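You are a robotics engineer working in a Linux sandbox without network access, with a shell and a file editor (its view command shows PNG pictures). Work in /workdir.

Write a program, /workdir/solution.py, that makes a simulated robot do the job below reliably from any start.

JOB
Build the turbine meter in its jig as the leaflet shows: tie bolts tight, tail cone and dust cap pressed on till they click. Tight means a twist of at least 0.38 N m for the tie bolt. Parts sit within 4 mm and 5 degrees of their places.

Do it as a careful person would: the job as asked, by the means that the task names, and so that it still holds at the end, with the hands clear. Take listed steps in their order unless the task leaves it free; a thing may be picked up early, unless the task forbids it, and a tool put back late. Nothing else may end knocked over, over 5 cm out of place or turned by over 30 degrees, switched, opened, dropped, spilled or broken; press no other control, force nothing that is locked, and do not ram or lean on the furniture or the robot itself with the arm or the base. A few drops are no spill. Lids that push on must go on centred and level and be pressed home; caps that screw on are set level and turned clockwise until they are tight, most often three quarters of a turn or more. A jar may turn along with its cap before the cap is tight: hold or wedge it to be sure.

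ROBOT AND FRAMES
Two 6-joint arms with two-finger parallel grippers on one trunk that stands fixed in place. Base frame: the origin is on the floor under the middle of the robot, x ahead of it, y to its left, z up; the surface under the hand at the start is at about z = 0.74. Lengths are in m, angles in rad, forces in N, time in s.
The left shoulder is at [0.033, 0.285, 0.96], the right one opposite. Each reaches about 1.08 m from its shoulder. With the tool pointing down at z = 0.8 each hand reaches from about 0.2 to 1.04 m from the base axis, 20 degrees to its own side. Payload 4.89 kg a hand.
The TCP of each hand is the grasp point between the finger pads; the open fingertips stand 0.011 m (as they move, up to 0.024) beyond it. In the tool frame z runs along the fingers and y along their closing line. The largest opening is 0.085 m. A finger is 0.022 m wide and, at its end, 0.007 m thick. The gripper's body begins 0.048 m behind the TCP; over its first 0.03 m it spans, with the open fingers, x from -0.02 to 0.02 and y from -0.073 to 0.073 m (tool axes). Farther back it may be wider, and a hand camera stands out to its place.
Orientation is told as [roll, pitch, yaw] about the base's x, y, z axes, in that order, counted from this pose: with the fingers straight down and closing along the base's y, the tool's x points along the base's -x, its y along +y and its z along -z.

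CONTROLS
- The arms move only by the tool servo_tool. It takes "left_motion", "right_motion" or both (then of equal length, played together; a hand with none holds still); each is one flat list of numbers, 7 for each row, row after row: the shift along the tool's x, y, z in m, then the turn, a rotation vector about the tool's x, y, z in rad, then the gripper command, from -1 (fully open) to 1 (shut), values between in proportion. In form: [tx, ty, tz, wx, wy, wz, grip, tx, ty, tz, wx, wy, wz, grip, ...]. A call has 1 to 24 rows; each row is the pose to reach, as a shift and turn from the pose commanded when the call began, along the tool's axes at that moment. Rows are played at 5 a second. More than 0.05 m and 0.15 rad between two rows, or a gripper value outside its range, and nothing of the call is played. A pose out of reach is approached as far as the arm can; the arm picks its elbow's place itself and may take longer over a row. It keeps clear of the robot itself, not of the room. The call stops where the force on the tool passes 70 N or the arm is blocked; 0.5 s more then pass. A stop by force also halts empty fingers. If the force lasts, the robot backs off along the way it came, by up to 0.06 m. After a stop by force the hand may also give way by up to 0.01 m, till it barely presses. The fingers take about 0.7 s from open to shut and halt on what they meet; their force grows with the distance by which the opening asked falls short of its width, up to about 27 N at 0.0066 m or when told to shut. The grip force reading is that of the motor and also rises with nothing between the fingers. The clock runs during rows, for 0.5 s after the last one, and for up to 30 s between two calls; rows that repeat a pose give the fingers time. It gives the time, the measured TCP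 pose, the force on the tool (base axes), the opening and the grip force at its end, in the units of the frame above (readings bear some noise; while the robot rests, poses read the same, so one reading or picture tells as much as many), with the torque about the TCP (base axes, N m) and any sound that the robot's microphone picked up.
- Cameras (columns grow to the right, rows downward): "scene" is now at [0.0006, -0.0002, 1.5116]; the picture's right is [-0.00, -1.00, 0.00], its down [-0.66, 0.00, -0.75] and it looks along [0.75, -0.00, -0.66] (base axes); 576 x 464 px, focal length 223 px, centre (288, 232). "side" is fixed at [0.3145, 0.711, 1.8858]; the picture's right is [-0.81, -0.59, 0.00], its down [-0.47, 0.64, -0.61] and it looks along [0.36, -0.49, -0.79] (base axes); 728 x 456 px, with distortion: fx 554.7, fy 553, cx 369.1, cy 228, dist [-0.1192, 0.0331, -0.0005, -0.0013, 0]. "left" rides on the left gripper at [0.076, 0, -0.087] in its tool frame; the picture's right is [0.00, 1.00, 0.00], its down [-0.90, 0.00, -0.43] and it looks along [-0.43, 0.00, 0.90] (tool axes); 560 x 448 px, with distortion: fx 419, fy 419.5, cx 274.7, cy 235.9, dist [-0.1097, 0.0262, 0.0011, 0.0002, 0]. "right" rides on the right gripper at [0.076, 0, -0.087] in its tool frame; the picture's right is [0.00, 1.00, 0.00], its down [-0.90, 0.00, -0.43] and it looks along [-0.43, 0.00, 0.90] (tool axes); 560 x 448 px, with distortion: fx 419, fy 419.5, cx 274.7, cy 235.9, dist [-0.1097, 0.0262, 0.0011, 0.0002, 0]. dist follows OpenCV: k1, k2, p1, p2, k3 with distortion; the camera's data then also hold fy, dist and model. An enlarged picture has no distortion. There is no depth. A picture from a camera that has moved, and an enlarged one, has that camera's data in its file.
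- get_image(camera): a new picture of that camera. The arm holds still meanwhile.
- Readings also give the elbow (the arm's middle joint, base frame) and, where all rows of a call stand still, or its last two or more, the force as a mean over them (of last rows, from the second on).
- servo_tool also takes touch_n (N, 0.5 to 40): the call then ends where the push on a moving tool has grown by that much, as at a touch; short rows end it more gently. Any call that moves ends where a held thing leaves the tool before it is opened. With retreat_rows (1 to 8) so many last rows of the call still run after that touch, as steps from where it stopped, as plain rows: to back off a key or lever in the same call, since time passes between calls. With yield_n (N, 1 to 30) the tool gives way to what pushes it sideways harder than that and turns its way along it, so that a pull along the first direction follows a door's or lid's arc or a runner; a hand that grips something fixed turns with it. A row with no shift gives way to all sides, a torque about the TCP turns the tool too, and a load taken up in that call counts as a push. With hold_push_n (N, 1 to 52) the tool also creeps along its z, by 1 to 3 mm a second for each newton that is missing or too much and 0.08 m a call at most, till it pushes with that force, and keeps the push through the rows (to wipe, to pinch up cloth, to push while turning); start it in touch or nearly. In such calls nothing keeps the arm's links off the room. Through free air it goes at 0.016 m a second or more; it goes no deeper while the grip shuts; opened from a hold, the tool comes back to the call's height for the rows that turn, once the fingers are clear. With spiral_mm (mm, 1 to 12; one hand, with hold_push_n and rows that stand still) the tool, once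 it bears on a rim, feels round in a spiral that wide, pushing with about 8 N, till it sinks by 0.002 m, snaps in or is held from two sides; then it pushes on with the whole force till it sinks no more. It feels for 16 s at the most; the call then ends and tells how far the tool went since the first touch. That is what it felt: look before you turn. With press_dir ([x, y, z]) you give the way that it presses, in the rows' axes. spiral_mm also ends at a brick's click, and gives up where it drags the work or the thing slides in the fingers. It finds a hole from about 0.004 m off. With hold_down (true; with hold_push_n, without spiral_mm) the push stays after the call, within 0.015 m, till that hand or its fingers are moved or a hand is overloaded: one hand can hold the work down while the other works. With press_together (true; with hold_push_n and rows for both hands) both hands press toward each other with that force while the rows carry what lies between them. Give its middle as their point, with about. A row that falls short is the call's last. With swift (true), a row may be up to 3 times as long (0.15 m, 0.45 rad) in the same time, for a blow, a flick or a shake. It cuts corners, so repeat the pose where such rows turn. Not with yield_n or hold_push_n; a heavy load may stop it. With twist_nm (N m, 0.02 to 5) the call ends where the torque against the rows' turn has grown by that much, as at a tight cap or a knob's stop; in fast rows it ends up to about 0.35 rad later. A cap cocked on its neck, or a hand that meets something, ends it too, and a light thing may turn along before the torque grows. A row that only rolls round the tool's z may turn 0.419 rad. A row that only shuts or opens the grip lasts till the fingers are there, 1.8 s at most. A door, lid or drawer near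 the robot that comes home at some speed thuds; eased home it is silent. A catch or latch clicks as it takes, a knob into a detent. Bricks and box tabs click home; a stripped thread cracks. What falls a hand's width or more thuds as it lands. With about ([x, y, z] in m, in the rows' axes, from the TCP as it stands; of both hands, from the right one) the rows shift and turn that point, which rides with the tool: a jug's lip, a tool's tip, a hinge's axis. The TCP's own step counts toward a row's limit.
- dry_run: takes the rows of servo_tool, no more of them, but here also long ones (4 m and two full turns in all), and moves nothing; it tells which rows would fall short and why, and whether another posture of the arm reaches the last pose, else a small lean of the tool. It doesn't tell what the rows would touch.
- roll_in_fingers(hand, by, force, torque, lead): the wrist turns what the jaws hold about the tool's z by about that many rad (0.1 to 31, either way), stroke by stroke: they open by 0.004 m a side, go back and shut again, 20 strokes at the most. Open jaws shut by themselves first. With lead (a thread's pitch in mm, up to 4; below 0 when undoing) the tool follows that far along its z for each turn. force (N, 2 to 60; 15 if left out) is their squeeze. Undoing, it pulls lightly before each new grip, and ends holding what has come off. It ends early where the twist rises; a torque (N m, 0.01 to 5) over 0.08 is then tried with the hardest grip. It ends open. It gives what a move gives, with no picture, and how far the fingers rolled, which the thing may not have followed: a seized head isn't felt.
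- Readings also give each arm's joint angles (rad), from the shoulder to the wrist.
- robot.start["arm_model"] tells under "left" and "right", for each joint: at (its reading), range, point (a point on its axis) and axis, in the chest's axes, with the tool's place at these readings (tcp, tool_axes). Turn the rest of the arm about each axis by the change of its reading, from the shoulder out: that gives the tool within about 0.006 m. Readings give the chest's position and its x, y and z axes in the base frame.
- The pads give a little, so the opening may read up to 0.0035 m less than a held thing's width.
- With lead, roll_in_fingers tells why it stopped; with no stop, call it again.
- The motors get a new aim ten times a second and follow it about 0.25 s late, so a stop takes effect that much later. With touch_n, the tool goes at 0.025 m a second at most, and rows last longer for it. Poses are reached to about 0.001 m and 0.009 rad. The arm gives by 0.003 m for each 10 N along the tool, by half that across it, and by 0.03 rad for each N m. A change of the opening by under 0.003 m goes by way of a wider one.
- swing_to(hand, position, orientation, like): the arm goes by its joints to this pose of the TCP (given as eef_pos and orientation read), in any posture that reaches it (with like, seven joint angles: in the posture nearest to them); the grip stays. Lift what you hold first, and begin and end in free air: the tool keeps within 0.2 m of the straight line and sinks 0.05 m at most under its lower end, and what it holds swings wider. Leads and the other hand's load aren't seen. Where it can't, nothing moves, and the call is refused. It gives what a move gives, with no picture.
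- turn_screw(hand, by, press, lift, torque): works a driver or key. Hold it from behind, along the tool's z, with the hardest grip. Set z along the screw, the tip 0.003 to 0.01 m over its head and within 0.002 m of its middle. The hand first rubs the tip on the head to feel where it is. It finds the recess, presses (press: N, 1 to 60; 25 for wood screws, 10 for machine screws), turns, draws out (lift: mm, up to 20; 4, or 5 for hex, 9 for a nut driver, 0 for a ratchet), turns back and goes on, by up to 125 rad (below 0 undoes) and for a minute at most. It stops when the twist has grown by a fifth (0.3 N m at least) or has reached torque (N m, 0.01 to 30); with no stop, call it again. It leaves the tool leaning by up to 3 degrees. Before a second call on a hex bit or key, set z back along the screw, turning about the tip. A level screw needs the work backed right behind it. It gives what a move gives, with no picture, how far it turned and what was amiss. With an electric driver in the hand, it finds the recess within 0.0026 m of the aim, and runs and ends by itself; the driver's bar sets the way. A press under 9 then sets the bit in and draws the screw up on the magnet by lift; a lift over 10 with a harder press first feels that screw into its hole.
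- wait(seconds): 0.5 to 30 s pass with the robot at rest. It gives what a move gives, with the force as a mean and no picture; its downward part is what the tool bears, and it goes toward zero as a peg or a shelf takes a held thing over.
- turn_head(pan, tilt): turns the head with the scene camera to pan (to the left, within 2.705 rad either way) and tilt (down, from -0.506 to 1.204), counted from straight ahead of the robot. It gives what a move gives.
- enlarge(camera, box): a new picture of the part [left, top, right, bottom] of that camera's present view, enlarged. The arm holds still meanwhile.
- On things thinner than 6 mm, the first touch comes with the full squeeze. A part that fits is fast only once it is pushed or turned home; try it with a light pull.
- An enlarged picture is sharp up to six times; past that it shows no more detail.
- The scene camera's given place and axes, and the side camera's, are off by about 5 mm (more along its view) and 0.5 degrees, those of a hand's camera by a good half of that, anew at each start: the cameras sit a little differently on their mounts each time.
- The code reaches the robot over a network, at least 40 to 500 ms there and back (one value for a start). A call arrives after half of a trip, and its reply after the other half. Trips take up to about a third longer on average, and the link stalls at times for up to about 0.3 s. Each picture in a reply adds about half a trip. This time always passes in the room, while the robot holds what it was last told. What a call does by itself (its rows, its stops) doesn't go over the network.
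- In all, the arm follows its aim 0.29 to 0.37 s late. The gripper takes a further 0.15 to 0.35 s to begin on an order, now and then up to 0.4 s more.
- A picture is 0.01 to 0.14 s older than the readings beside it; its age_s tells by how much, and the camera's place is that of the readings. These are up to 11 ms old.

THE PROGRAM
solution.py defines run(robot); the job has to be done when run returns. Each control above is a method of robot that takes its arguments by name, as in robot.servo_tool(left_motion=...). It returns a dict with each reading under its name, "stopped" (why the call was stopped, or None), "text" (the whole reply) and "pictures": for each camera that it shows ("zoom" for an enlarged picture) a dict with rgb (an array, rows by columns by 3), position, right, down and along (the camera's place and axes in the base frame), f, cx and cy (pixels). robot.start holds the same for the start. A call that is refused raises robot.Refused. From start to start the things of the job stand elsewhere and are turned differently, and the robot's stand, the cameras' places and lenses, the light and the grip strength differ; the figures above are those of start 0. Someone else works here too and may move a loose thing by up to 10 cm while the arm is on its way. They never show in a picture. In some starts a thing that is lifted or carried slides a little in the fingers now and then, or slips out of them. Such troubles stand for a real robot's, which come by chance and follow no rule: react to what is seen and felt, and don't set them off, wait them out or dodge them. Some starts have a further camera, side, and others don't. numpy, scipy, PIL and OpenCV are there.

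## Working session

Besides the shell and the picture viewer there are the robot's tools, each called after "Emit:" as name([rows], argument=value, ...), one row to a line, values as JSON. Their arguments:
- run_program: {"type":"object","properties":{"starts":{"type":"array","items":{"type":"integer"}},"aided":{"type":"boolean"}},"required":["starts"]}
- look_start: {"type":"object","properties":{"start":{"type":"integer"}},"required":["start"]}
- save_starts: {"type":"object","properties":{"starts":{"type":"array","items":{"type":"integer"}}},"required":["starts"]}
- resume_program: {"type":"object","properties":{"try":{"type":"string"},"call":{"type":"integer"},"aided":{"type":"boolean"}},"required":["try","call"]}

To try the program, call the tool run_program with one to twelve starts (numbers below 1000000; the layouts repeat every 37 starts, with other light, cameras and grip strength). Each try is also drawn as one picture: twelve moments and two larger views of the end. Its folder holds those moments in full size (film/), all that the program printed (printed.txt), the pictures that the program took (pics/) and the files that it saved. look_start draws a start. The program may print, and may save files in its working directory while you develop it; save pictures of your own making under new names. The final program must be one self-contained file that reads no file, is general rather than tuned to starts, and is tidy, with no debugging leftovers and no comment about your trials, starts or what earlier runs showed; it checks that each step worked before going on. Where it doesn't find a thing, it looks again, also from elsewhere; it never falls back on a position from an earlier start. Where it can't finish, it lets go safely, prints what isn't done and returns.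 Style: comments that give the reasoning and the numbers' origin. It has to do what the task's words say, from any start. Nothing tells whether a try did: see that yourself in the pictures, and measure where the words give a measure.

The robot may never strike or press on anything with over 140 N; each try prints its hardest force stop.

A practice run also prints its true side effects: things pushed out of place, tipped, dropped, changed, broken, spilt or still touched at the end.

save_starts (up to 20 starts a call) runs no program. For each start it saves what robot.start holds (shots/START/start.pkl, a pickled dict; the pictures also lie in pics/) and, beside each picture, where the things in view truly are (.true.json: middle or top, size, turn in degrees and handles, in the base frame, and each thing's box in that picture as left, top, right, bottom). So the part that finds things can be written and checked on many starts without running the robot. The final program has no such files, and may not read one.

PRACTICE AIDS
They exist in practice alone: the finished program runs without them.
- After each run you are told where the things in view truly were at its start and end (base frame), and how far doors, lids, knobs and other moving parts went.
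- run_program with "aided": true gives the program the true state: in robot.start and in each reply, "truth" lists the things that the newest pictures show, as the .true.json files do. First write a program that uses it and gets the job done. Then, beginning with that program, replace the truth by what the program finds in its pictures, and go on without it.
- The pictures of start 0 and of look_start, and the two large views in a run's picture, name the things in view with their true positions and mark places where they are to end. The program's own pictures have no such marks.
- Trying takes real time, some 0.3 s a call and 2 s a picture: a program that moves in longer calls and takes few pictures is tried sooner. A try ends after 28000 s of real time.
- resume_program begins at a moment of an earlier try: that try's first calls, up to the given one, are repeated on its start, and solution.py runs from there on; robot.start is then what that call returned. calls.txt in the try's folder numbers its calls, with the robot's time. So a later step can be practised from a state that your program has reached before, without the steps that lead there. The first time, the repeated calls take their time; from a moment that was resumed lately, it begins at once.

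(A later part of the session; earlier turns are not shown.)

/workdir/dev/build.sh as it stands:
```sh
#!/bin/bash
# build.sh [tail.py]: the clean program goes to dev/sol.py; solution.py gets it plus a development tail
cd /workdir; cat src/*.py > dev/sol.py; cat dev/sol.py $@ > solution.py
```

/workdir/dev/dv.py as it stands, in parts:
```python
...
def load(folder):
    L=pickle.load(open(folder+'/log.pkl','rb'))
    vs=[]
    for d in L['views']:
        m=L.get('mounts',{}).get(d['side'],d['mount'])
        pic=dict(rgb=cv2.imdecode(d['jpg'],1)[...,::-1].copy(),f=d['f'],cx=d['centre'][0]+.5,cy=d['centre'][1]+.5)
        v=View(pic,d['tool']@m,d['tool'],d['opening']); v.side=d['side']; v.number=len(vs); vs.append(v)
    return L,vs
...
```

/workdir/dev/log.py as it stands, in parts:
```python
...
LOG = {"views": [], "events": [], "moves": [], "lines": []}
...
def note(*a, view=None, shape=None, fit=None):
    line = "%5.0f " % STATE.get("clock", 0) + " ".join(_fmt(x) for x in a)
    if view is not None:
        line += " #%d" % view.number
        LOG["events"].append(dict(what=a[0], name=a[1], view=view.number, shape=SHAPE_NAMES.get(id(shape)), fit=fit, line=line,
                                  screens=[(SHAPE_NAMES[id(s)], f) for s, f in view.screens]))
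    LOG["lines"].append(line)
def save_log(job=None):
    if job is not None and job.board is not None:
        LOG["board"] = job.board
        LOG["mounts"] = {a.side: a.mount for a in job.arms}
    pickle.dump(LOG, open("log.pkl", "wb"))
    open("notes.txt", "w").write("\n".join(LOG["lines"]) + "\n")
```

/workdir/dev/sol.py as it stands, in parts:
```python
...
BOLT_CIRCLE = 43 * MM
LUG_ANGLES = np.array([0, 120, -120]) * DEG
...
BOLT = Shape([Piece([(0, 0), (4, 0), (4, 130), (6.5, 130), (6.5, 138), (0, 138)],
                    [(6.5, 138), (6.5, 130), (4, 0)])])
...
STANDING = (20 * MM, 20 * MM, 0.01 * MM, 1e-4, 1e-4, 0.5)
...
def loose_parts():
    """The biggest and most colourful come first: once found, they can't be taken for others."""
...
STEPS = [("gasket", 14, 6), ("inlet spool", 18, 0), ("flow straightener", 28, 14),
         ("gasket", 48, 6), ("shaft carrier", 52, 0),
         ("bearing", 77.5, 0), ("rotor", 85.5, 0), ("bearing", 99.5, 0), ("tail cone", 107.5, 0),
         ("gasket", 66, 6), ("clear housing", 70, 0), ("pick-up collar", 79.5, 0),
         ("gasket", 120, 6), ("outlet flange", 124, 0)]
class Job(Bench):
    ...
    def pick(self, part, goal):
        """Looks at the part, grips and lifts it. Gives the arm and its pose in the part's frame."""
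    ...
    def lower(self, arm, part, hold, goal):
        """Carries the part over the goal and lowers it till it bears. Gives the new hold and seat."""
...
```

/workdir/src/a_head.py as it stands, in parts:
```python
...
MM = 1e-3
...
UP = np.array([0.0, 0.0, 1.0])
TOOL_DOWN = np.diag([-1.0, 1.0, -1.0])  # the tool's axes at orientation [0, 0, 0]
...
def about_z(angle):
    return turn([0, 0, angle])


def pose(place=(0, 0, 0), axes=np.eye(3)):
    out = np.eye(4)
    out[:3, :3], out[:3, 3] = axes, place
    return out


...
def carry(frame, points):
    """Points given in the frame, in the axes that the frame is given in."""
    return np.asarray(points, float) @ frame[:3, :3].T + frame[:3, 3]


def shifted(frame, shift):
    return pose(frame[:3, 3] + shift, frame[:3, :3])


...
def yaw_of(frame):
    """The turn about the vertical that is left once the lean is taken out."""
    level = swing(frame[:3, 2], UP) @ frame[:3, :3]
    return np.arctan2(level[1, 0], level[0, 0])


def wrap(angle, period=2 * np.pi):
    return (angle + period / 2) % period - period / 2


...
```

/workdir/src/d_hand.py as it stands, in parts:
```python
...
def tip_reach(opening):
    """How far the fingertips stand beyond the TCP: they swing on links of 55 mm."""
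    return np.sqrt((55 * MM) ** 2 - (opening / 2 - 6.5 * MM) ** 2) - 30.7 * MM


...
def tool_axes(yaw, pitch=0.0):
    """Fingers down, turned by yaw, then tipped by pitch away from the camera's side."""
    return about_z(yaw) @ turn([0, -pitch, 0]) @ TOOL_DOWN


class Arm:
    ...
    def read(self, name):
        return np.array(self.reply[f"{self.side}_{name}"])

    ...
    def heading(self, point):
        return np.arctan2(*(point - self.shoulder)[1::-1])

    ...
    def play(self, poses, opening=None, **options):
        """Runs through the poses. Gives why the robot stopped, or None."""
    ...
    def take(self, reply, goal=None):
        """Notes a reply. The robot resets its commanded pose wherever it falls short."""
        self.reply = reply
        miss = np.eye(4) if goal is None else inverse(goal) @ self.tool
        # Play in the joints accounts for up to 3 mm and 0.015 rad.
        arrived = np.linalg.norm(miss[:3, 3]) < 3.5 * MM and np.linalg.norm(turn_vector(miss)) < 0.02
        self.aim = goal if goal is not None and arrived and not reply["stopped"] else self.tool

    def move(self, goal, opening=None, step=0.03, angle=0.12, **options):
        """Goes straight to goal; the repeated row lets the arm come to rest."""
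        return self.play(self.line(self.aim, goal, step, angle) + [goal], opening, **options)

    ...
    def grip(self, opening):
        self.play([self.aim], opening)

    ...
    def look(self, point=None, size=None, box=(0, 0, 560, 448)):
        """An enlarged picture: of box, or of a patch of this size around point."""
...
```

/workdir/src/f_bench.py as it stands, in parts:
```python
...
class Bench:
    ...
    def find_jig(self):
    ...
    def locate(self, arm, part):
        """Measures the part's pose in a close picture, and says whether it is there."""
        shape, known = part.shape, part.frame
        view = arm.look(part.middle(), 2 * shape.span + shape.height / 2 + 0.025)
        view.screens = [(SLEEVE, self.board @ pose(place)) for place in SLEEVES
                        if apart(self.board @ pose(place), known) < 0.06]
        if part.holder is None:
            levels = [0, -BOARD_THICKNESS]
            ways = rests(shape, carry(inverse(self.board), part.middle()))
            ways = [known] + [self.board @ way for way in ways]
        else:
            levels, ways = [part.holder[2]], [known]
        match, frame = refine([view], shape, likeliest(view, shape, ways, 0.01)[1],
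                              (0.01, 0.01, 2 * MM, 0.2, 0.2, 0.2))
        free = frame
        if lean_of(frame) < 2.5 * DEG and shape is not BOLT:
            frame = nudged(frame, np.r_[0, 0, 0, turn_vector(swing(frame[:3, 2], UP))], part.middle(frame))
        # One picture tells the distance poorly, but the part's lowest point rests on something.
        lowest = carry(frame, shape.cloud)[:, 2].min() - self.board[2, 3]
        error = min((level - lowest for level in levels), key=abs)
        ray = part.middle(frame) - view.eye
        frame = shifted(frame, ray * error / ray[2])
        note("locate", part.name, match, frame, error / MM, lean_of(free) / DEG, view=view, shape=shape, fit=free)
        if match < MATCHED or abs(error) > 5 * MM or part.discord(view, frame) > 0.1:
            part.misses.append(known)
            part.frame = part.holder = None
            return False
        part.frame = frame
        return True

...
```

```bash
cd /workdir; cat dev/log.py dev/t2.py dev/dv.py dev/ev.py dev/fake.py dev/s1.py; ls runs; ls shots | head -30
```

```text
# ---- development aids
import pickle, time
np.set_printoptions(suppress=True, precision=2, linewidth=200)
LOG = {"views": [], "events": [], "moves": [], "lines": []}
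STATE = {}
SHAPE_NAMES = {id(v): k for k, v in list(globals().items()) if isinstance(v, Shape)}
_look, _take = Arm.look, Arm.take
def _logged_look(self, *a, **k):
    v = _look(self, *a, **k)
    LOG["views"].append(dict(side=self.side, jpg=cv2.imencode(".png", v.rgb[..., ::-1])[1], f=v.f, centre=v.centre, tool=v.tool,
                             opening=v.opening, mount=self.mount, clock=self.reply["clock"]))
    v.number = len(LOG["views"]) - 1
    return v
def _logged_take(self, reply, *a, **k):
    _take(self, reply, *a, **k)
    STATE["clock"] = reply["clock"]
    LOG["moves"].append(dict(side=self.side, goal=a[0] if a else None, tool=self.tool, joints=self.read("joint angles"), force=self.force,
                             moment=self.read("moment"), opening=self.opening, text=reply["text"], clock=reply["clock"], stopped=reply["stopped"]))
Arm.look, Arm.take = _logged_look, _logged_take
def _fmt(x):
    if isinstance(x, np.ndarray) and x.shape == (4, 4):
        up = x if x[2, 2] > 0 else x @ pose(axes=TOOL_DOWN)
        return "(%.1f %.1f %.1f l%.1f y%.0f)" % (*x[:3, 3] * 1000, lean_of(up) / DEG, yaw_of(up) / DEG)
    if isinstance(x, (np.ndarray, tuple, list)):
        return "[" + " ".join(_fmt(y) for y in x) + "]"
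    if isinstance(x, (float, np.floating)):
        return "%.2f" % x
    return str(x).replace("\n", " | ")
def note(*a, view=None, shape=None, fit=None):
    line = "%5.0f " % STATE.get("clock", 0) + " ".join(_fmt(x) for x in a)
    if view is not None:
        line += " #%d" % view.number
        LOG["events"].append(dict(what=a[0], name=a[1], view=view.number, shape=SHAPE_NAMES.get(id(shape)), fit=fit, line=line,
                                  screens=[(SHAPE_NAMES[id(s)], f) for s, f in view.screens]))
    LOG["lines"].append(line)
def save_log(job=None):
    if job is not None and job.board is not None:
        LOG["board"] = job.board
        LOG["mounts"] = {a.side: a.mount for a in job.arms}
    pickle.dump(LOG, open("log.pkl", "wb"))
    open("notes.txt", "w").write("\n".join(LOG["lines"]) + "\n")

def run(robot):
    job = Job(robot)
    try:
        job.find_jig()
        job.axis = job.board[:2, 3]
        job.survey()
        for step in STEPS:
            job.fit(*step)
    except Exception:
        import traceback; print(traceback.format_exc()[-700:])
    finally:
        save_log(job)
import sys,pickle,time,glob,json,os; sys.path.insert(0,'/workdir/dev')
import sol; from sol import *
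from mont import mont
np.set_printoptions(suppress=True,precision=2,linewidth=170)
def overlay(v,items,k=1,whole=True):
    im=cv2.resize(v.rgb[...,::-1],None,fx=k,fy=k,interpolation=cv2.INTER_CUBIC).copy()
    for shape,T in items:
        P,uv,n=v.outline(shape,T,whole)
        if not len(P): continue
        d,ok=v.nearest_edges(uv,n,max(1.5,0.25e-3*v.scale(P.mean(0))))
        for u,o in zip((uv+0.5)*k-0.5,ok): cv2.circle(im,(int(round(u[0]*16)),int(round(u[1]*16))),14,(0,255,0) if o else (255,0,255),-1,cv2.LINE_AA,4)
    return im
def show(T): return '%s lean %.1f yaw %.1f'%(T[:3,3]*1000,lean_of(T)/DEG,yaw_of(T)/DEG)

def load(folder):
    L=pickle.load(open(folder+'/log.pkl','rb'))
    vs=[]
    for d in L['views']:
        m=L.get('mounts',{}).get(d['side'],d['mount'])
        pic=dict(rgb=cv2.imdecode(d['jpg'],1)[...,::-1].copy(),f=d['f'],cx=d['centre'][0]+.5,cy=d['centre'][1]+.5)
        v=View(pic,d['tool']@m,d['tool'],d['opening']); v.side=d['side']; v.number=len(vs); vs.append(v)
    return L,vs
def truth(start): 
    out={}
    for f in glob.glob('/workdir/shots/%d/pics/*.true.json'%(start%37)):
        for t in json.load(open(f))['things']: out[(t['name'],tuple(t['centre']))]=t
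    return list(out.values())
from dv import *
def events(folder,numbers,out='/workdir/pics/m.png',cols=3,scale=0.8):
    L,vs=load(folder); ims=[]
    for n in numbers:
        v=vs[n]; e=[e for e in L['events'] if e['view']==n]
        if e:
            e=e[-1]; v.screens=[(getattr(sol,s),f) for s,f in e['screens']]
            im=overlay(v,[(getattr(sol,e['shape']),e['fit'])]) if e['shape'] else v.rgb[...,::-1].copy(); cv2.putText(im,e['line'][:60],(2,14),0,.5,(0,255,255))
        else: im=v.rgb[...,::-1].copy()
        ims.append(im)
    mont(ims,min(cols,len(ims)),out,scale)
if __name__=='__main__': events('/workdir/runs/'+sys.argv[1],[int(x) for x in sys.argv[2:]])
"""Offline: plan all steps from the true layout, to check the planner."""
from dv import *
import sol
sol.note=lambda *a,**k:None
class R: pass
TN={'bearing':'ball bearing'}
def job_for(s):
    r=R(); r.start=pickle.load(open('/workdir/shots/%d/start.pkl'%s,'rb')); j=Job(r)
    L,vs=load('/workdir/runs/008_start%d'%s); j.board=L['board']; j.axis=j.board[:2,3]
    j.workers=[a for a in j.arms if np.hypot(*(j.board[:3,3]-a.shoulder)[:2])<0.97]
    f='/workdir/dev/layout%d.pkl'%s
    for p in j.loose:
        if p.holder is not None: p.frame=j.board@pose(p.holder)
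    if not os.path.exists(f):
        wide=[i for i,v in enumerate(vs) if v.f<500]; tiles=[vs[i+k] for i in wide for k in (1,2,3,4)]
        for c,v in itertools.product(j.clouds(),tiles): v.explain(c)
        for p in j.loose:
            if p.holder is None:
                m,p.frame=search(p,tiles,j.board)
                if s==7 and p.name=='bearing' and m<0.36: p.frame=pose((0.864,-0.388,0.748))
                for v in tiles: v.explain(p.cloud)
        pickle.dump([p.frame for p in j.loose],open(f,'wb'))
    for p,T in zip(j.loose,pickle.load(open(f,'rb'))): p.frame=T
    return j
if __name__=='__main__':
  for s in map(int,sys.argv[1:]):
    j=job_for(s); out=[]; t0=time.time()
    for name,height,drop in STEPS:
        part=[p for p in j.loose if p.name==name][0]
        top=max([24*MM]+[e.cloud[:,2].max()-j.board[2,3] for e in j.fitted])
        frame=pose((*j.axis,j.board[2,3]+height*MM),j.board[:3,:3]@about_z(np.pi*(part.shape is COLLAR)))
        goal=j.goal(part,frame,part.shape.period,drop*MM); pl=j.plan(part,goal)
        if pl is None: out.append(name[-5:]+' NONE(%d)'%len(j.grasps(part)))
        else:
            a,h,o=pl; out.append('%s %s p%.0f r%.0f%s'%(name[-4:],a.side[0],np.arcsin(-h[2,0])/DEG,a.posture(part.frame@h)[1]/DEG,' narrow' if o-part.width<0.01 else ''))
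        part.frame=frame; j.loose.remove(part); j.fitted.append(part)
    print(s,'%.0fs'%(time.time()-t0),' | '.join(out),flush=True)
from dv import *
TN={'bearing':'ball bearing'}
for s in map(int,sys.argv[1:]):
    L,vs=load('/workdir/runs/008_start%d'%s); B=L['board']; t0=time.time()
    wide=[i for i,v in enumerate(vs) if v.f<500]
    tiles=[vs[i+k] for i in wide for k in (1,2,3,4)]
    known=[carry(B,c) for c in fittings()]+[carry(B,GASKET.cloud+p) for p in PEGS]+[carry(B,BOLT.cloud+p) for p in SLEEVES]
    for v in tiles:
        for c in known: v.explain(c)
    out=[]
    for p in loose_parts():
        r=search(p,tiles,B); m,p.frame,v=r[0]
        tr=[t for t in truth(s) if t['name']==TN.get(p.name,p.name)]
        e=min([(np.linalg.norm(np.array(t['centre'][:2])-p.middle()[:2])*1000,t['tilt']) for t in tr] or [(-1,-1)])
        out.append('%s %.2f/%.2f e%.0f'%(p.name.split()[-1][:4],m,r[1][0] if len(r)>1 else 0,e[0])+(' t%d/%d'%(lean_of(p.frame)/DEG,e[1]) if e[1]>0 or lean_of(p.frame)>0.01 else ''))
        for v in tiles: v.explain(p.cloud)
    print(s,'%.0fs'%(time.time()-t0),' | '.join(out),flush=True)
002_start0
003_start0
004_start0
005_start0
006_start0
007_start0
007_start37
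008_start0
008_start1
008_start10
008_start11
008_start2
008_start3
008_start4
008_start5
008_start6
008_start7
008_start8
008_start9
009_start0
009_start3
009_start8
0
1
10
11
2
3
4
5
6
7
8
9
```

```bash
cd /workdir; ls pics | head -80; ls runs/009_start0 | head; tail -5 runs/009_start0/calls.txt | cut -c1-250; tail -12 runs/009_start0/notes.txt | cut -c1-220; cat runs/009_start0/printed.txt | cut -c1-300
```

```text
m.png
calls.txt
film
film.png
log.pkl
notes.txt
pics
printed.txt
solution.py
317 705.3 s servo_tool
318 706.5 s servo_tool
319 707.9 s servo_tool
320 709.5 s servo_tool
321 709.7 s enlarge
  668 hold gasket 0.92 [-0.10 0.04 -0.73] [-1.54 -0.05 0.10] #92
  672 aim [0.05 -0.47 13.53]
  675 lowered [0.12 -0.04 0.03] [0.90 0.90 5.20] None None
  679 check gasket 0.97 [-0.02 0.30 0.22] 0.11 0.97 [0.28 1.30 120.00] -0.00 #93
  679 plan outlet flange left 54.00 [0.05 0.00] (951.8 283.3 787.8 l8.0 y-0)
  684 locate outlet flange 0.79 (951.9 284.1 748.1 l0.0 y-1) -0.11 0.09 #94
  690 down [-0.23 0.19 -0.04] None
  693 grip 39.90 [0.10 -0.20 -0.30]
  699 hold outlet flange 0.73 [0.08 0.03 -0.14] [0.08 0.25 -0.04] #95
  703 aim [0.03 0.04 9.33]
  705 lowered [0.51 0.44 -0.07] [0.40 -0.40 3.60] None None
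  710 check outlet flange 0.79 [0.05 0.62 0.01] 0.13 0.79 [0.28 1.71 124.00] 0.45 #96
the flow straightener is not where it was seen
the fingers didn't get the flow straightener
the pick-up collar is not where it was seen
the pick-up collar is not where it was seen
```

View /workdir/start0/pics/000_side.png

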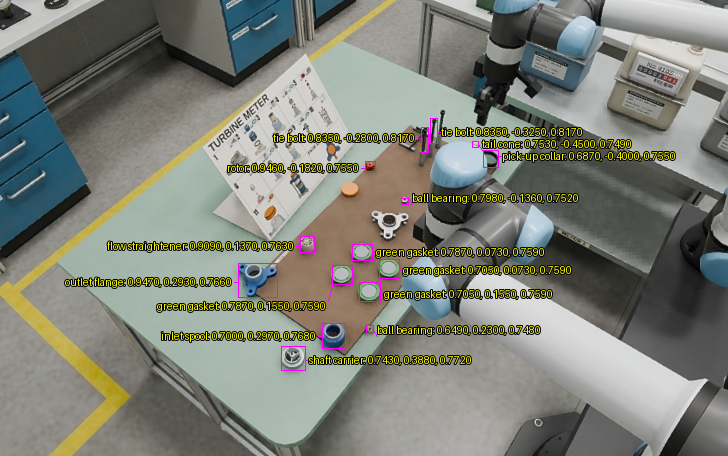

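```bash
cd /workdir; for r in runs/00[2-7]*; do echo $r $(ls $r/pics | grep -c png); done; ls runs/002_start0/pics | grep png | head -40; ls runs/003_start0/pics | grep png | head -40; cat dev/mont.py
```

```text
runs/002_start0 8
runs/003_start0 14
runs/004_start0 13
runs/005_start0 57
runs/006_start0 62
runs/007_start0 8
runs/007_start37 8
000_left.png
000_right.png
000_scene.png
000_side.png
001_zoom.png
002_zoom.png
003_zoom.png
004_zoom.png
000_left.png
000_right.png
000_scene.png
000_side.png
002_right.png
003_zoom.png
004_zoom.png
005_zoom.png
006_zoom.png
007_zoom.png
008_zoom.png
009_zoom.png
010_zoom.png
011_zoom.png
import sys,cv2,numpy as np
def mont(files,cols,out,scale=1.0,label=True):
    ims=[cv2.imread(f) if isinstance(f,str) else f for f in files]
    h=max(i.shape[0] for i in ims); w=max(i.shape[1] for i in ims)
    rows=-(-len(ims)//cols)
    M=np.zeros((rows*h,cols*w,3),np.uint8)
    for k,i in enumerate(ims):
        i=i.copy()
        if label and isinstance(files[k],str): cv2.putText(i,'/'.join(files[k].split('/')[-3::2]),(4,16),0,0.5,(0,255,255),1)
        M[k//cols*h:k//cols*h+i.shape[0],k%cols*w:k%cols*w+i.shape[1]]=i
    if scale!=1: M=cv2.resize(M,None,fx=scale,fy=scale,interpolation=cv2.INTER_AREA)
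    cv2.imwrite(out,M)
if __name__=='__main__':
    mont(sys.argv[4:],int(sys.argv[2]),sys.argv[1],float(sys.argv[3]))
```

```bash
cd /workdir; python3 dev/mont.py pics/m.png 4 0.55 runs/003_start0/pics/00[2-9]_*.png runs/003_start0/pics/01[01]_*.png runs/002_start0/pics/00[1-2]_zoom.png
```

```text
(no output)
```

View /workdir/pics/m.png

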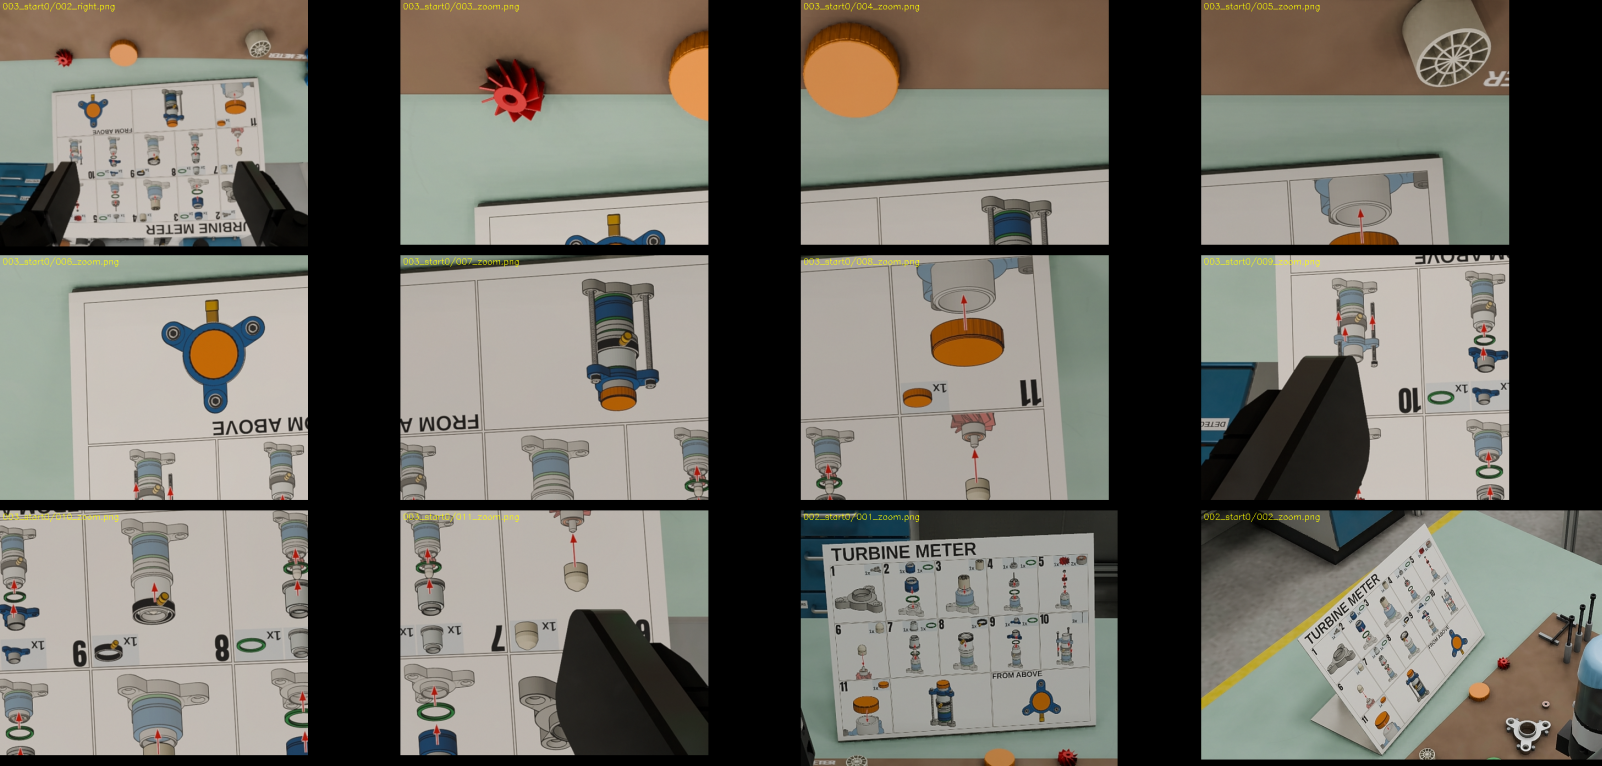

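```bash
cd /workdir; cat >> dev/log.py <<'EOF'

class Counting:
    """Counts the calls, so that snapshots can be matched with calls.txt."""
    def __init__(self, robot, count=0): self._robot, self.count = robot, count
    def __getattr__(self, name):
        thing = getattr(self._robot, name)
        if name in ("start", "Refused"): return thing
        def call(**k):
            self.count += 1
            return thing(**k)
        return call
SIMPLE = ("name", "holder", "frame", "misses")
def snapshot(job, label):
    parts = job.loose + job.fitted
    state = dict(board=job.board, workers=[a.side for a in job.workers], surveys=job.surveys, axis=getattr(job, "axis", None),
                 arms={a.side: dict(mount=a.mount, aim=a.aim, asked=a.asked, lens={k: (v.shape if k == "rgb" else v) for k, v in a.lens.items()},
                                    reply={k: v for k, v in a.reply.items() if k not in ("pictures", "truth", "arm_model", "text")}) for a in job.arms},
                 loose=[{k: getattr(p, k) for k in SIMPLE} for p in job.loose], fitted=[{k: getattr(p, k) for k in SIMPLE} for p in job.fitted])
    LOG.setdefault("snaps", {})[label] = (job.robot.count, pickle.dumps(state))
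    note("snap", label, "call", job.robot.count)
def restore(robot, blob, count=0):
    import base64, zlib, copy
    state = pickle.loads(zlib.decompress(base64.b85decode(blob)))
    lenses = {s: dict(d["lens"], rgb=np.zeros(d["lens"]["rgb"], np.uint8)) for s, d in state["arms"].items()}
    class Stub: start = dict(state["arms"]["left"]["reply"], pictures=lenses)
    job = Job(Stub)
    job.robot = Counting(robot, count)
    job.board, job.surveys, job.axis = state["board"], state["surveys"], state["axis"]
    for a in job.arms:
        d = state["arms"][a.side]
        a.robot, a.mount, a.aim, a.asked, a.reply = job.robot, d["mount"], d["aim"], d["asked"], d["reply"]
    job.workers = [a for a in job.arms if a.side in state["workers"]]
    kinds = {p.name: p for p in loose_parts()}
    def part(d):
        p = copy.copy(kinds[d["name"]]); p.__dict__.update(d); return p
    job.loose, job.fitted = [part(d) for d in state["loose"]], [part(d) for d in state["fitted"]]
    return job
def brief(reply):
    return " | ".join(l for l in reply["text"].split("\n") if l.strip() and not any(w in l for w in ("joints allow", "eef_pos", "orientation:", "elbow", "joint angles", "chest", "head pan", "clock", "grip_width", "grasp_force", "wrist_force", "_moment")))
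EOF
cat > dev/mk9.py <<'EOF'
from dv import *
import base64,zlib
L,vs=load('/workdir/runs/009_start0'); st=pickle.load(open('/workdir/shots/0/start.pkl','rb'))
print({k:(type(v).__name__) for k,v in st.items()})
print(L['moves'][-1]['text'])
B=L['board']; parts=loose_parts(); fitted=[]
for name,h,d in STEPS:
    p=[p for p in parts if p.name==name][0]; parts.remove(p)
    p.frame=[e for e in L['events'] if e['what']=='check'][len(fitted)]['fit']; fitted.append(p)
for p in parts:
    if p.holder is not None: p.frame=B@pose(p.holder)
cap=[l for l in L['lines'] if 'survey dust' in l][-1]; print(cap)
x=[float(v) for v in cap.split('(')[1].split()[:3]]; parts[0].frame=pose(np.array(x)*MM)
arms={}
for s in ('left','right'):
    m=[m for m in L['moves'] if m['side']==s][-1]
    rep={k:v for k,v in st.items() if k not in ("pictures","truth","arm_model","text")}
    for s2 in ('left','right'):
        m2=[m for m in L['moves'] if m['side']==s2][-1]
        rep[s2+'_eef_pos']=m2['tool'][:3,3]; rep[s2+'_orientation']=Rotation.from_matrix(m2['tool'][:3,:3]@TOOL_DOWN).as_euler('xyz'); rep[s2+'_grip_width']=m2['opening']
    arms[s]=dict(mount=L['mounts'][s],aim=m['goal'],asked=m['opening'],lens={k:(v.shape if k=='rgb' else v) for k,v in st['pictures'][s].items()},reply=rep)
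S=("name","holder","frame","misses")
state=dict(board=B,workers=['left','right'],surveys=4,axis=fitted[-1].frame[:2,3],arms=arms,loose=[{k:getattr(p,k) for k in S} for p in parts],fitted=[{k:getattr(p,k) for k in S} for p in fitted])
open('/workdir/dev/blob.py','w').write('\nBLOB, CALL = %r, 321\n'%base64.b85encode(zlib.compress(pickle.dumps(state))).decode())
EOF
export OMP_NUM_THREADS=1 OPENBLAS_NUM_THREADS=1; cd dev; python3 mk9.py; wc -c blob.py
```

```text
{'stopped': 'NoneType', 'text': 'str', 'clock': 'float', 'left_eef_pos': 'list', 'left_orientation': 'list', 'left_wrist_force': 'list', 'left_moment': 'list', 'left_grip_width': 'float', 'left_grasp_force': 'float', 'left_joint angles': 'list', 'left_elbow': 'list', 'right_eef_pos': 'list', 'right_orientation': 'list', 'right_wrist_force': 'list', 'right_moment': 'list', 'right_grip_width': 'float', 'right_grasp_force': 'float', 'right_joint angles': 'list', 'right_elbow': 'list', 'chest position': 'list', 'chest axes': 'list', 'head pan, tilt': 'list', 'pictures': 'dict', 'arm_model': 'dict'}
clock: 709.5
left_eef_pos: [0.7844, -0.0426, 0.9387]
left_orientation: [0.005, -0.141, -0.002]
left_wrist_force: [-0.4, -0.4, -0.2]
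left_moment: [-0.03, 0.0, 0.05]
left_grip_width: 0.0481
left_grasp_force: 0.1
left_joint angles: [0.429, 0.904, 0.0, 0.813, 1.845, 1.635, 0.424]
left_elbow: [0.3607, 0.2742, 1.2228]
right_eef_pos: [0.4502, -0.4004, 1.1502]
right_orientation: [0.001, 0.0, 0.004]
right_wrist_force: [-0.3, -0.3, 0.0]
right_moment: [-0.01, 0.02, -0.01]
right_grip_width: 0.0849
right_grasp_force: 0.1
right_joint angles: [-0.302, -0.297, 0.0, 1.801, 1.504, 1.569, -0.305]
right_elbow: [-0.0576, -0.3764, 1.3639]
left joints allow a turn about the tool's z of: [3.491, -2.618]
chest position: [0.0, 0.0, 0.96]
chest axes: [[1.0, 0.0, 0.0], [0.0, 1.0, 0.0], [0.0, 0.0, 1.0]]
head pan, tilt: [-0.003, 0.726]
  596 survey dust cap 0.74 (938.4 -77.0 748.1 l0.0 y-0)
4287 blob.py
```

```bash
cd /workdir; cat > dev/t3.py <<'EOF'

def run(robot):
    job = restore(robot, BLOB, CALL)
    try:
        flange = job.fitted[-1].frame
        for k, angle in enumerate(LUG_ANGLES[:2]):
            part = [p for p in job.loose if p.name == "tie bolt"][0]
            lug = carry(flange, about_z(angle + yaw_of(job.board) - yaw_of(flange) + wrap(yaw_of(flange) - yaw_of(job.board), 2 * np.pi / 3)) @ [BOLT_CIRCLE, 0, 0])
            hole = carry(job.board, about_z(angle) @ [BOLT_CIRCLE, 0, 0.011])
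            note("lug", lug / MM, hole / MM)
            goal = job.goal(part, pose((*lug[:2], hole[2]), job.board[:3, :3]))
            arm, hold = job.pick(part, goal)
            hold, seat = job.lower(arm, part, hold, goal)
            snapshot(job, "in%d" % k)
            note("tool", arm.tool, arm.read("joint angles"))
            if k == 0:
                for n in range(3):
                    r = job.robot.roll_in_fingers(hand=arm.side, by=31, force=15, torque=0.5, lead=1.25)
                    arm.take(r)
                    note("roll", arm.tool, arm.opening / MM, arm.read("joint angles")[-1], brief(r))
                    if "twist" in r["text"]: break
                arm.asked = arm.opening
            else:
                arm.grip(part.width + 4 * MM)
            arm.move(shifted(arm.aim, UP * 0.05))
            part.frame = seat
            arm.look(carry(seat, [0, 0, 0.13]), 0.05)
            job.loose.remove(part); job.fitted.append(part)
    except Exception:
        import traceback; print(traceback.format_exc()[-700:])
    finally:
        save_log(job)
EOF
dev/build.sh dev/log.py dev/blob.py dev/t3.py
```

```text
(no output)
```

Emit:
resume_program(try="009_start0", call=321)

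```text
start 0: the program ran to its end; ended at 913 s after 44 calls; force stops 0; side effects: tm straightener on the floor; picture: runs/010_start0/film.png
truly, at the start (base frame, m): green gasket middle [0.705, 0.155, 0.759], turned -90.0 degrees; green gasket middle [0.705, 0.073, 0.759], turned -90.0 degrees; green gasket middle [0.787, 0.155, 0.759], turned -90.0 degrees; green gasket middle [0.787, 0.073, 0.759], turned -90.0 degrees; inlet spool middle [0.7, 0.297, 0.768], turned 18.0 degrees; flow straightener middle [0.909, 0.137, 0.763], turned 146.0 degrees; shaft carrier middle [0.743, 0.388, 0.772], turned -89.0 degrees; ball bearing middle [0.649, 0.23, 0.748], turned -86.0 degrees; ball bearing middle [0.798, -0.136, 0.752], turned 86.0 degrees; rotor middle [0.946, -0.182, 0.755], turned -176.0 degrees; clear housing middle [0.725, -0.229, 0.778], turned -117.0 degrees; pick-up collar middle [0.687, -0.4, 0.755], turned -162.0 degrees; outlet flange middle [0.947, 0.293, 0.766], turned 29.0 degrees; tail cone middle [0.753, -0.45, 0.749], turned -80.0 degrees; tie bolt middle [0.835, -0.28, 0.817], turned -90.0 degrees; tie bolt middle [0.835, -0.325, 0.817], turned -90.0 degrees
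truly, at the end (base frame, m): green gasket middle [0.791, -0.035, 0.806], turned -104.0 degrees; green gasket middle [0.784, -0.044, 0.764], turned -105.0 degrees; green gasket middle [0.787, 0.155, 0.759], turned -90.0 degrees; green gasket middle [0.786, -0.041, 0.804], turned -103.0 degrees; inlet spool middle [0.784, -0.044, 0.786], turned -18.0 degrees; flow straightener middle [2.288, 0.273, 0.015], turned 50.0 degrees; shaft carrier middle [0.736, 0.411, 0.772], turned -90.0 degrees; ball bearing middle [0.648, 0.231, 0.748], turned -85.0 degrees; ball bearing middle [0.8, -0.139, 0.752], turned 88.0 degrees; rotor middle [0.784, -0.044, 0.785], turned -162.0 degrees; clear housing middle [0.834, 0.008, 0.774], turned -26.0 degrees; pick-up collar middle [0.8, 0.026, 0.772], turned -142.0 degrees; outlet flange middle [0.947, 0.294, 0.766], turned 29.0 degrees; tail cone middle [0.812, 0.058, 0.756], turned -35.0 degrees; tie bolt middle [0.827, -0.044, 0.828], turned -143.0 degrees; tie bolt middle [0.763, -0.007, 0.83], turned -105.0 degrees
```

View /workdir/runs/010_start0/film.png

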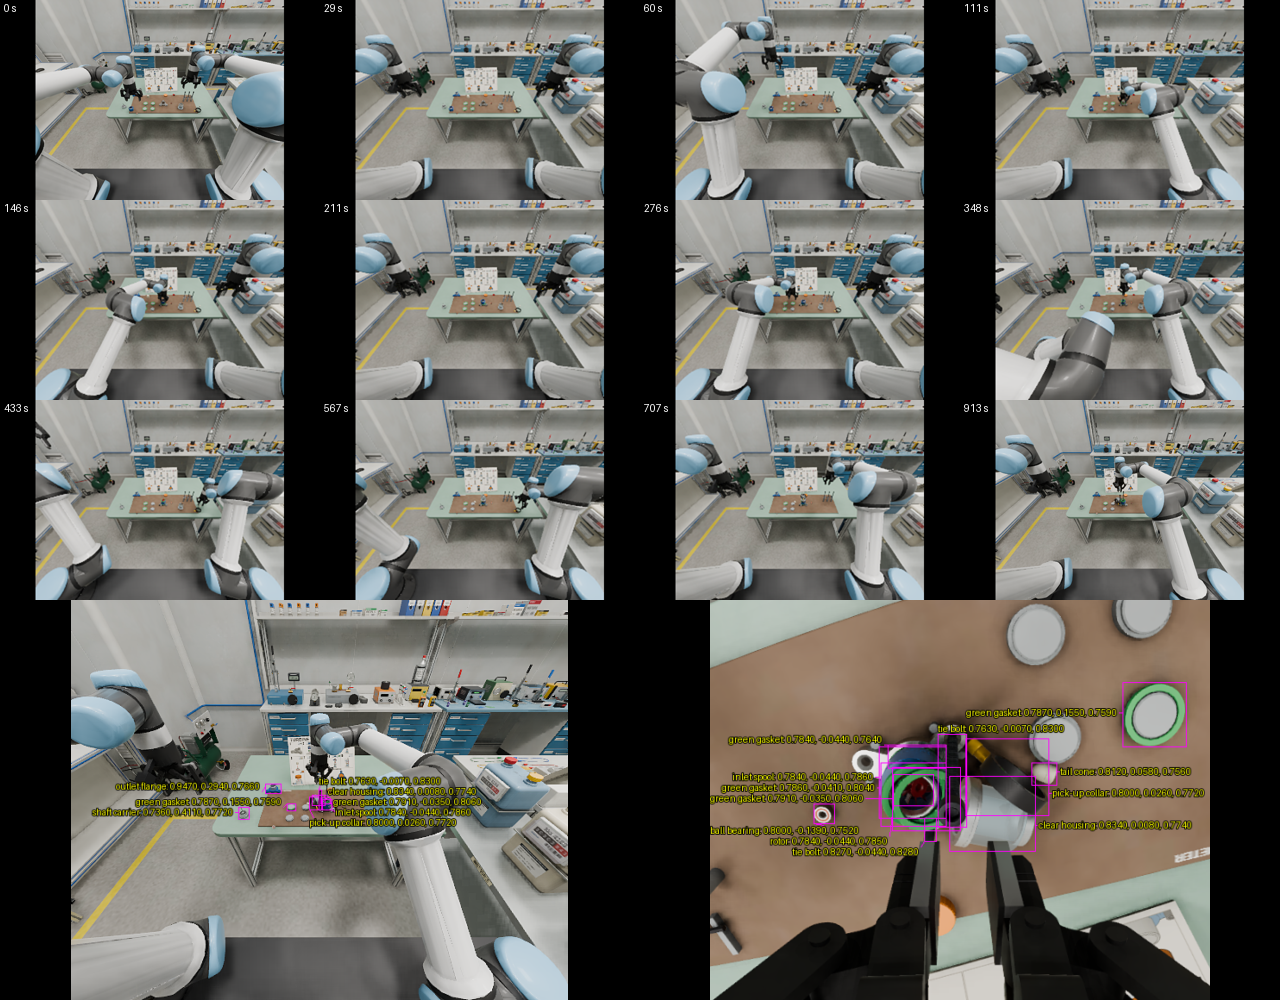

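```bash
cd /workdir; cut -c1-420 runs/010_start0/notes.txt; head -5 runs/010_start0/calls.txt; grep -n "" runs/010_start0/calls.txt | sed -n '318,326p'; wc -l runs/010_start0/calls.txt
```

```text
    0 lug [828.20 -42.94 872.05] [827.95 -44.95 759.09]
    0 plan tie bolt right 27.00 [0.15 -0.01] (833.7 -280.0 903.5 l8.0 y-0)
  703 locate tie bolt 0.92 (840.8 -279.5 748.3 l2.6 y-0) 1.26 2.62 #0
  703 plan tie bolt right 27.00 [0.16 -0.01] (832.8 -280.0 903.5 l10.6 y-0)
  708 locate tie bolt 0.89 (839.7 -279.7 748.2 l2.0 y-0) 1.78 2.04 #1
  713 down [0.26 0.39 0.58] None
  714 grip 11.20 [1.50 0.10 2.10]
  720 hold tie bolt 0.79 [2.79 -0.21 0.27] [0.11 0.87 -0.45] #2
  723 aim [0.32 -0.32 127.74]
  744 lowered [0.12 -0.22 1.84] [0.10 0.30 0.40] stopped in row 16 (right hand): the force on the tool changed by as much as was asked; the commanded pose now lies on the row's line, as far along as the tool got None
  761 spiral [1.71 -0.33 2.08] [4.10 -5.70 6.80] 0.9186] | right_orientation: [-0.014, -0.168, 0.232] | right_wrist_force: [4.1, -5.7, 6.8] | right_mean force: [0.98, -2.52, 7.49] | right_moment: [-0.21, -0.09, 0.01] | right_grip_width: 0.0112 | right_grasp_force: 27.4 | right_joint angles: [0.309, 0.876, 0.0, 0.932, 1.972, 1.599, 0.075] | right_elbow: [0.3705, -0.3122, 1.2315] | right joints allow a turn about the t
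  761 snap in0 call 340
  761 tool (827.0 -41.5 918.6 l9.7 y13) [0.31 0.88 0.00 0.93 1.97 1.60 0.07]
  845 roll (824.2 -45.3 919.1 l8.7 y-52) 18.80 1.21 left_mean force: [0.02, -0.04, -0.1] | right_mean force: [0.01, 0.1, 1.17] | fingers rolled: 12.287 | strokes: 9
  846 roll (824.0 -45.3 920.9 l8.7 y-52) 0.30 1.21 left_mean force: [0.29, -0.09, 0.09] | right_mean force: [-1.4, -0.17, 2.83] | fingers rolled: 0.0 | strokes: 0 | stopped: the grip shut on nothing
  849 roll (824.0 -45.3 921.0 l8.7 y-52) 0.30 1.21 left_mean force: [0.07, -0.04, -0.06] | right_mean force: [-0.1, -0.03, 0.79] | fingers rolled: 0.0 | strokes: 0 | stopped: the jaws are shut, and hold nothing
  850 lug [763.47 -6.10 872.06] [763.51 -7.61 759.09]
  850 plan tie bolt right 27.00 [0.12 0.05] (834.5 -325.0 903.4 l0.0 y-0)
  854 locate tie bolt 0.83 (838.0 -325.2 748.2 l1.2 y-0) 1.76 1.24 #4
  854 plan tie bolt right 27.00 [0.12 0.05] (834.7 -325.3 903.4 l1.2 y-0)
  856 locate tie bolt 0.82 (839.7 -324.5 748.2 l2.0 y-0) 1.30 1.96 #5
  860 down [-0.26 -0.03 -0.12] None
  862 grip 11.40 [0.40 -0.60 2.80]
  868 hold tie bolt 0.90 [-0.19 0.36 1.04] [-0.04 0.08 0.01] #6
  871 aim [-0.06 0.03 127.79]
  891 lowered [-0.34 -0.48 1.89] [-0.80 -0.50 1.50] stopped in row 16 (right hand): the force on the tool changed by as much as was asked; the commanded pose now lies on the row's line, as far along as the tool got None
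  909 spiral [1.05 1.56 2.00] [0.90 -2.90 8.20] 43, 0.9184] | right_orientation: [-0.002, -0.009, -0.251] | right_wrist_force: [0.9, -2.9, 8.2] | right_mean force: [-0.65, 0.13, 7.47] | right_moment: [-0.2, 0.05, 0.0] | right_grip_width: 0.0114 | right_grasp_force: 26.7 | right_joint angles: [0.37, 0.855, 0.0, 0.918, 1.778, 1.578, 0.621] | right_elbow: [0.3569, -0.2979, 1.2391] | right joints allow a turn about the t
  909 snap in1 call 362
  909 tool (763.4 -4.3 918.4 l0.5 y-14) [0.37 0.85 0.00 0.92 1.78 1.58 0.62]
1 4.2 s servo_tool
2 7.2 s servo_tool
3 7.3 s enlarge
4 9.9 s servo_tool
5 10.0 s enlarge
318:318 689.8 s servo_tool
319:319 691.4 s servo_tool
320:320 693.1 s servo_tool
321:321 693.2 s enlarge
322:322 698.0 s servo_tool
323:323 702.6 s servo_tool
324:324 702.7 s enlarge
325:325 707.0 s servo_tool
326:326 708.4 s servo_tool
365 runs/010_start0/calls.txt
```

```bash
cd /workdir; python3 - <<'EOF'
import re
s=open('src/f_bench.py').read()
s=s.replace("""                              (0.01, 0.01, 2 * MM, 0.2, 0.2, 0.2))
        free = frame""","""                              STANDING if shape is BOLT else (0.01, 0.01, 2 * MM, 0.2, 0.2, 0.2))
        free = frame""")
open('src/f_bench.py','w').write(s)
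EOF
cat > dev/t3.py <<'EOF'

def run(robot):
    job = Job(Counting(robot))
    try:
        job.find_jig()
        job.axis = job.board[:2, 3]
        angle = LUG_ANGLES[2]
        part = [p for p in job.loose if p.name == "tie bolt"][0]
        goal = job.goal(part, job.board @ pose(about_z(angle) @ [BOLT_CIRCLE, 0, 0.013]))
        arm, hold = job.pick(part, goal)
        hold, seat = job.lower(arm, part, hold, goal)
        note("tool", arm.tool, arm.read("joint angles"))
        def at(yaw, sink=0):
            return pose(seat[:3, 3] + UP * (0.1245 - sink + tip_reach(0.012)), tool_axes(yaw))
        middle = arm.heading(seat[:3, 3])
        arm.move(shifted(arm.tool, UP * 0.5 * MM))
        arm.grip(0.019)
        span = 4.4
        tight = False
        for n in range(14):
            t0 = arm.reply["clock"]
            arm.play([at(y) for y in np.linspace(middle + wrap(yaw_of(arm.aim @ pose(axes=TOOL_DOWN)) - middle), middle + span / 2, 13)] + [at(middle + span / 2)], swift=True)
            arm.grip(0)
            w, m0 = arm.opening, arm.read("moment")
            stopped = arm.play([at(middle + span / 2 - a, a / 2 / np.pi * 1.25 * MM) for a in np.linspace(0, span, 32)[1:]], twist_nm=0.15)
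            note("stroke", n, w / MM, m0, arm.read("moment"), arm.force, arm.tool, arm.reply["clock"] - t0, brief(arm.reply))
            if stopped:
                tight = True
                break
            arm.grip(0.019)
        if tight:
            for n in range(12):
                arm.play([arm.aim @ pose(axes=about_z(a)) for a in (0.02, 0.04, 0.06, 0.06, 0.06, 0.06)])
                note("twist", n, arm.read("moment"), arm.force, arm.read("grasp_force"), arm.opening / MM, arm.tool, brief(arm.reply))
        arm.grip(0.019)
        if tight:
            arm.move(at(middle))
            r = job.robot.roll_in_fingers(hand=arm.side, by=3, force=60, torque=0.6, lead=1.25)
            arm.take(r); arm.asked = arm.opening
            note("roll", arm.tool, arm.opening / MM, brief(r))
        arm.move(shifted(arm.aim, UP * 0.05))
        arm.look(carry(seat, [0, 0, 0.13]), 0.05)
    except Exception:
        import traceback; print(traceback.format_exc()[-700:])
    finally:
        save_log(job)
EOF
dev/build.sh dev/log.py dev/t3.py
```

```text
(no output)
```

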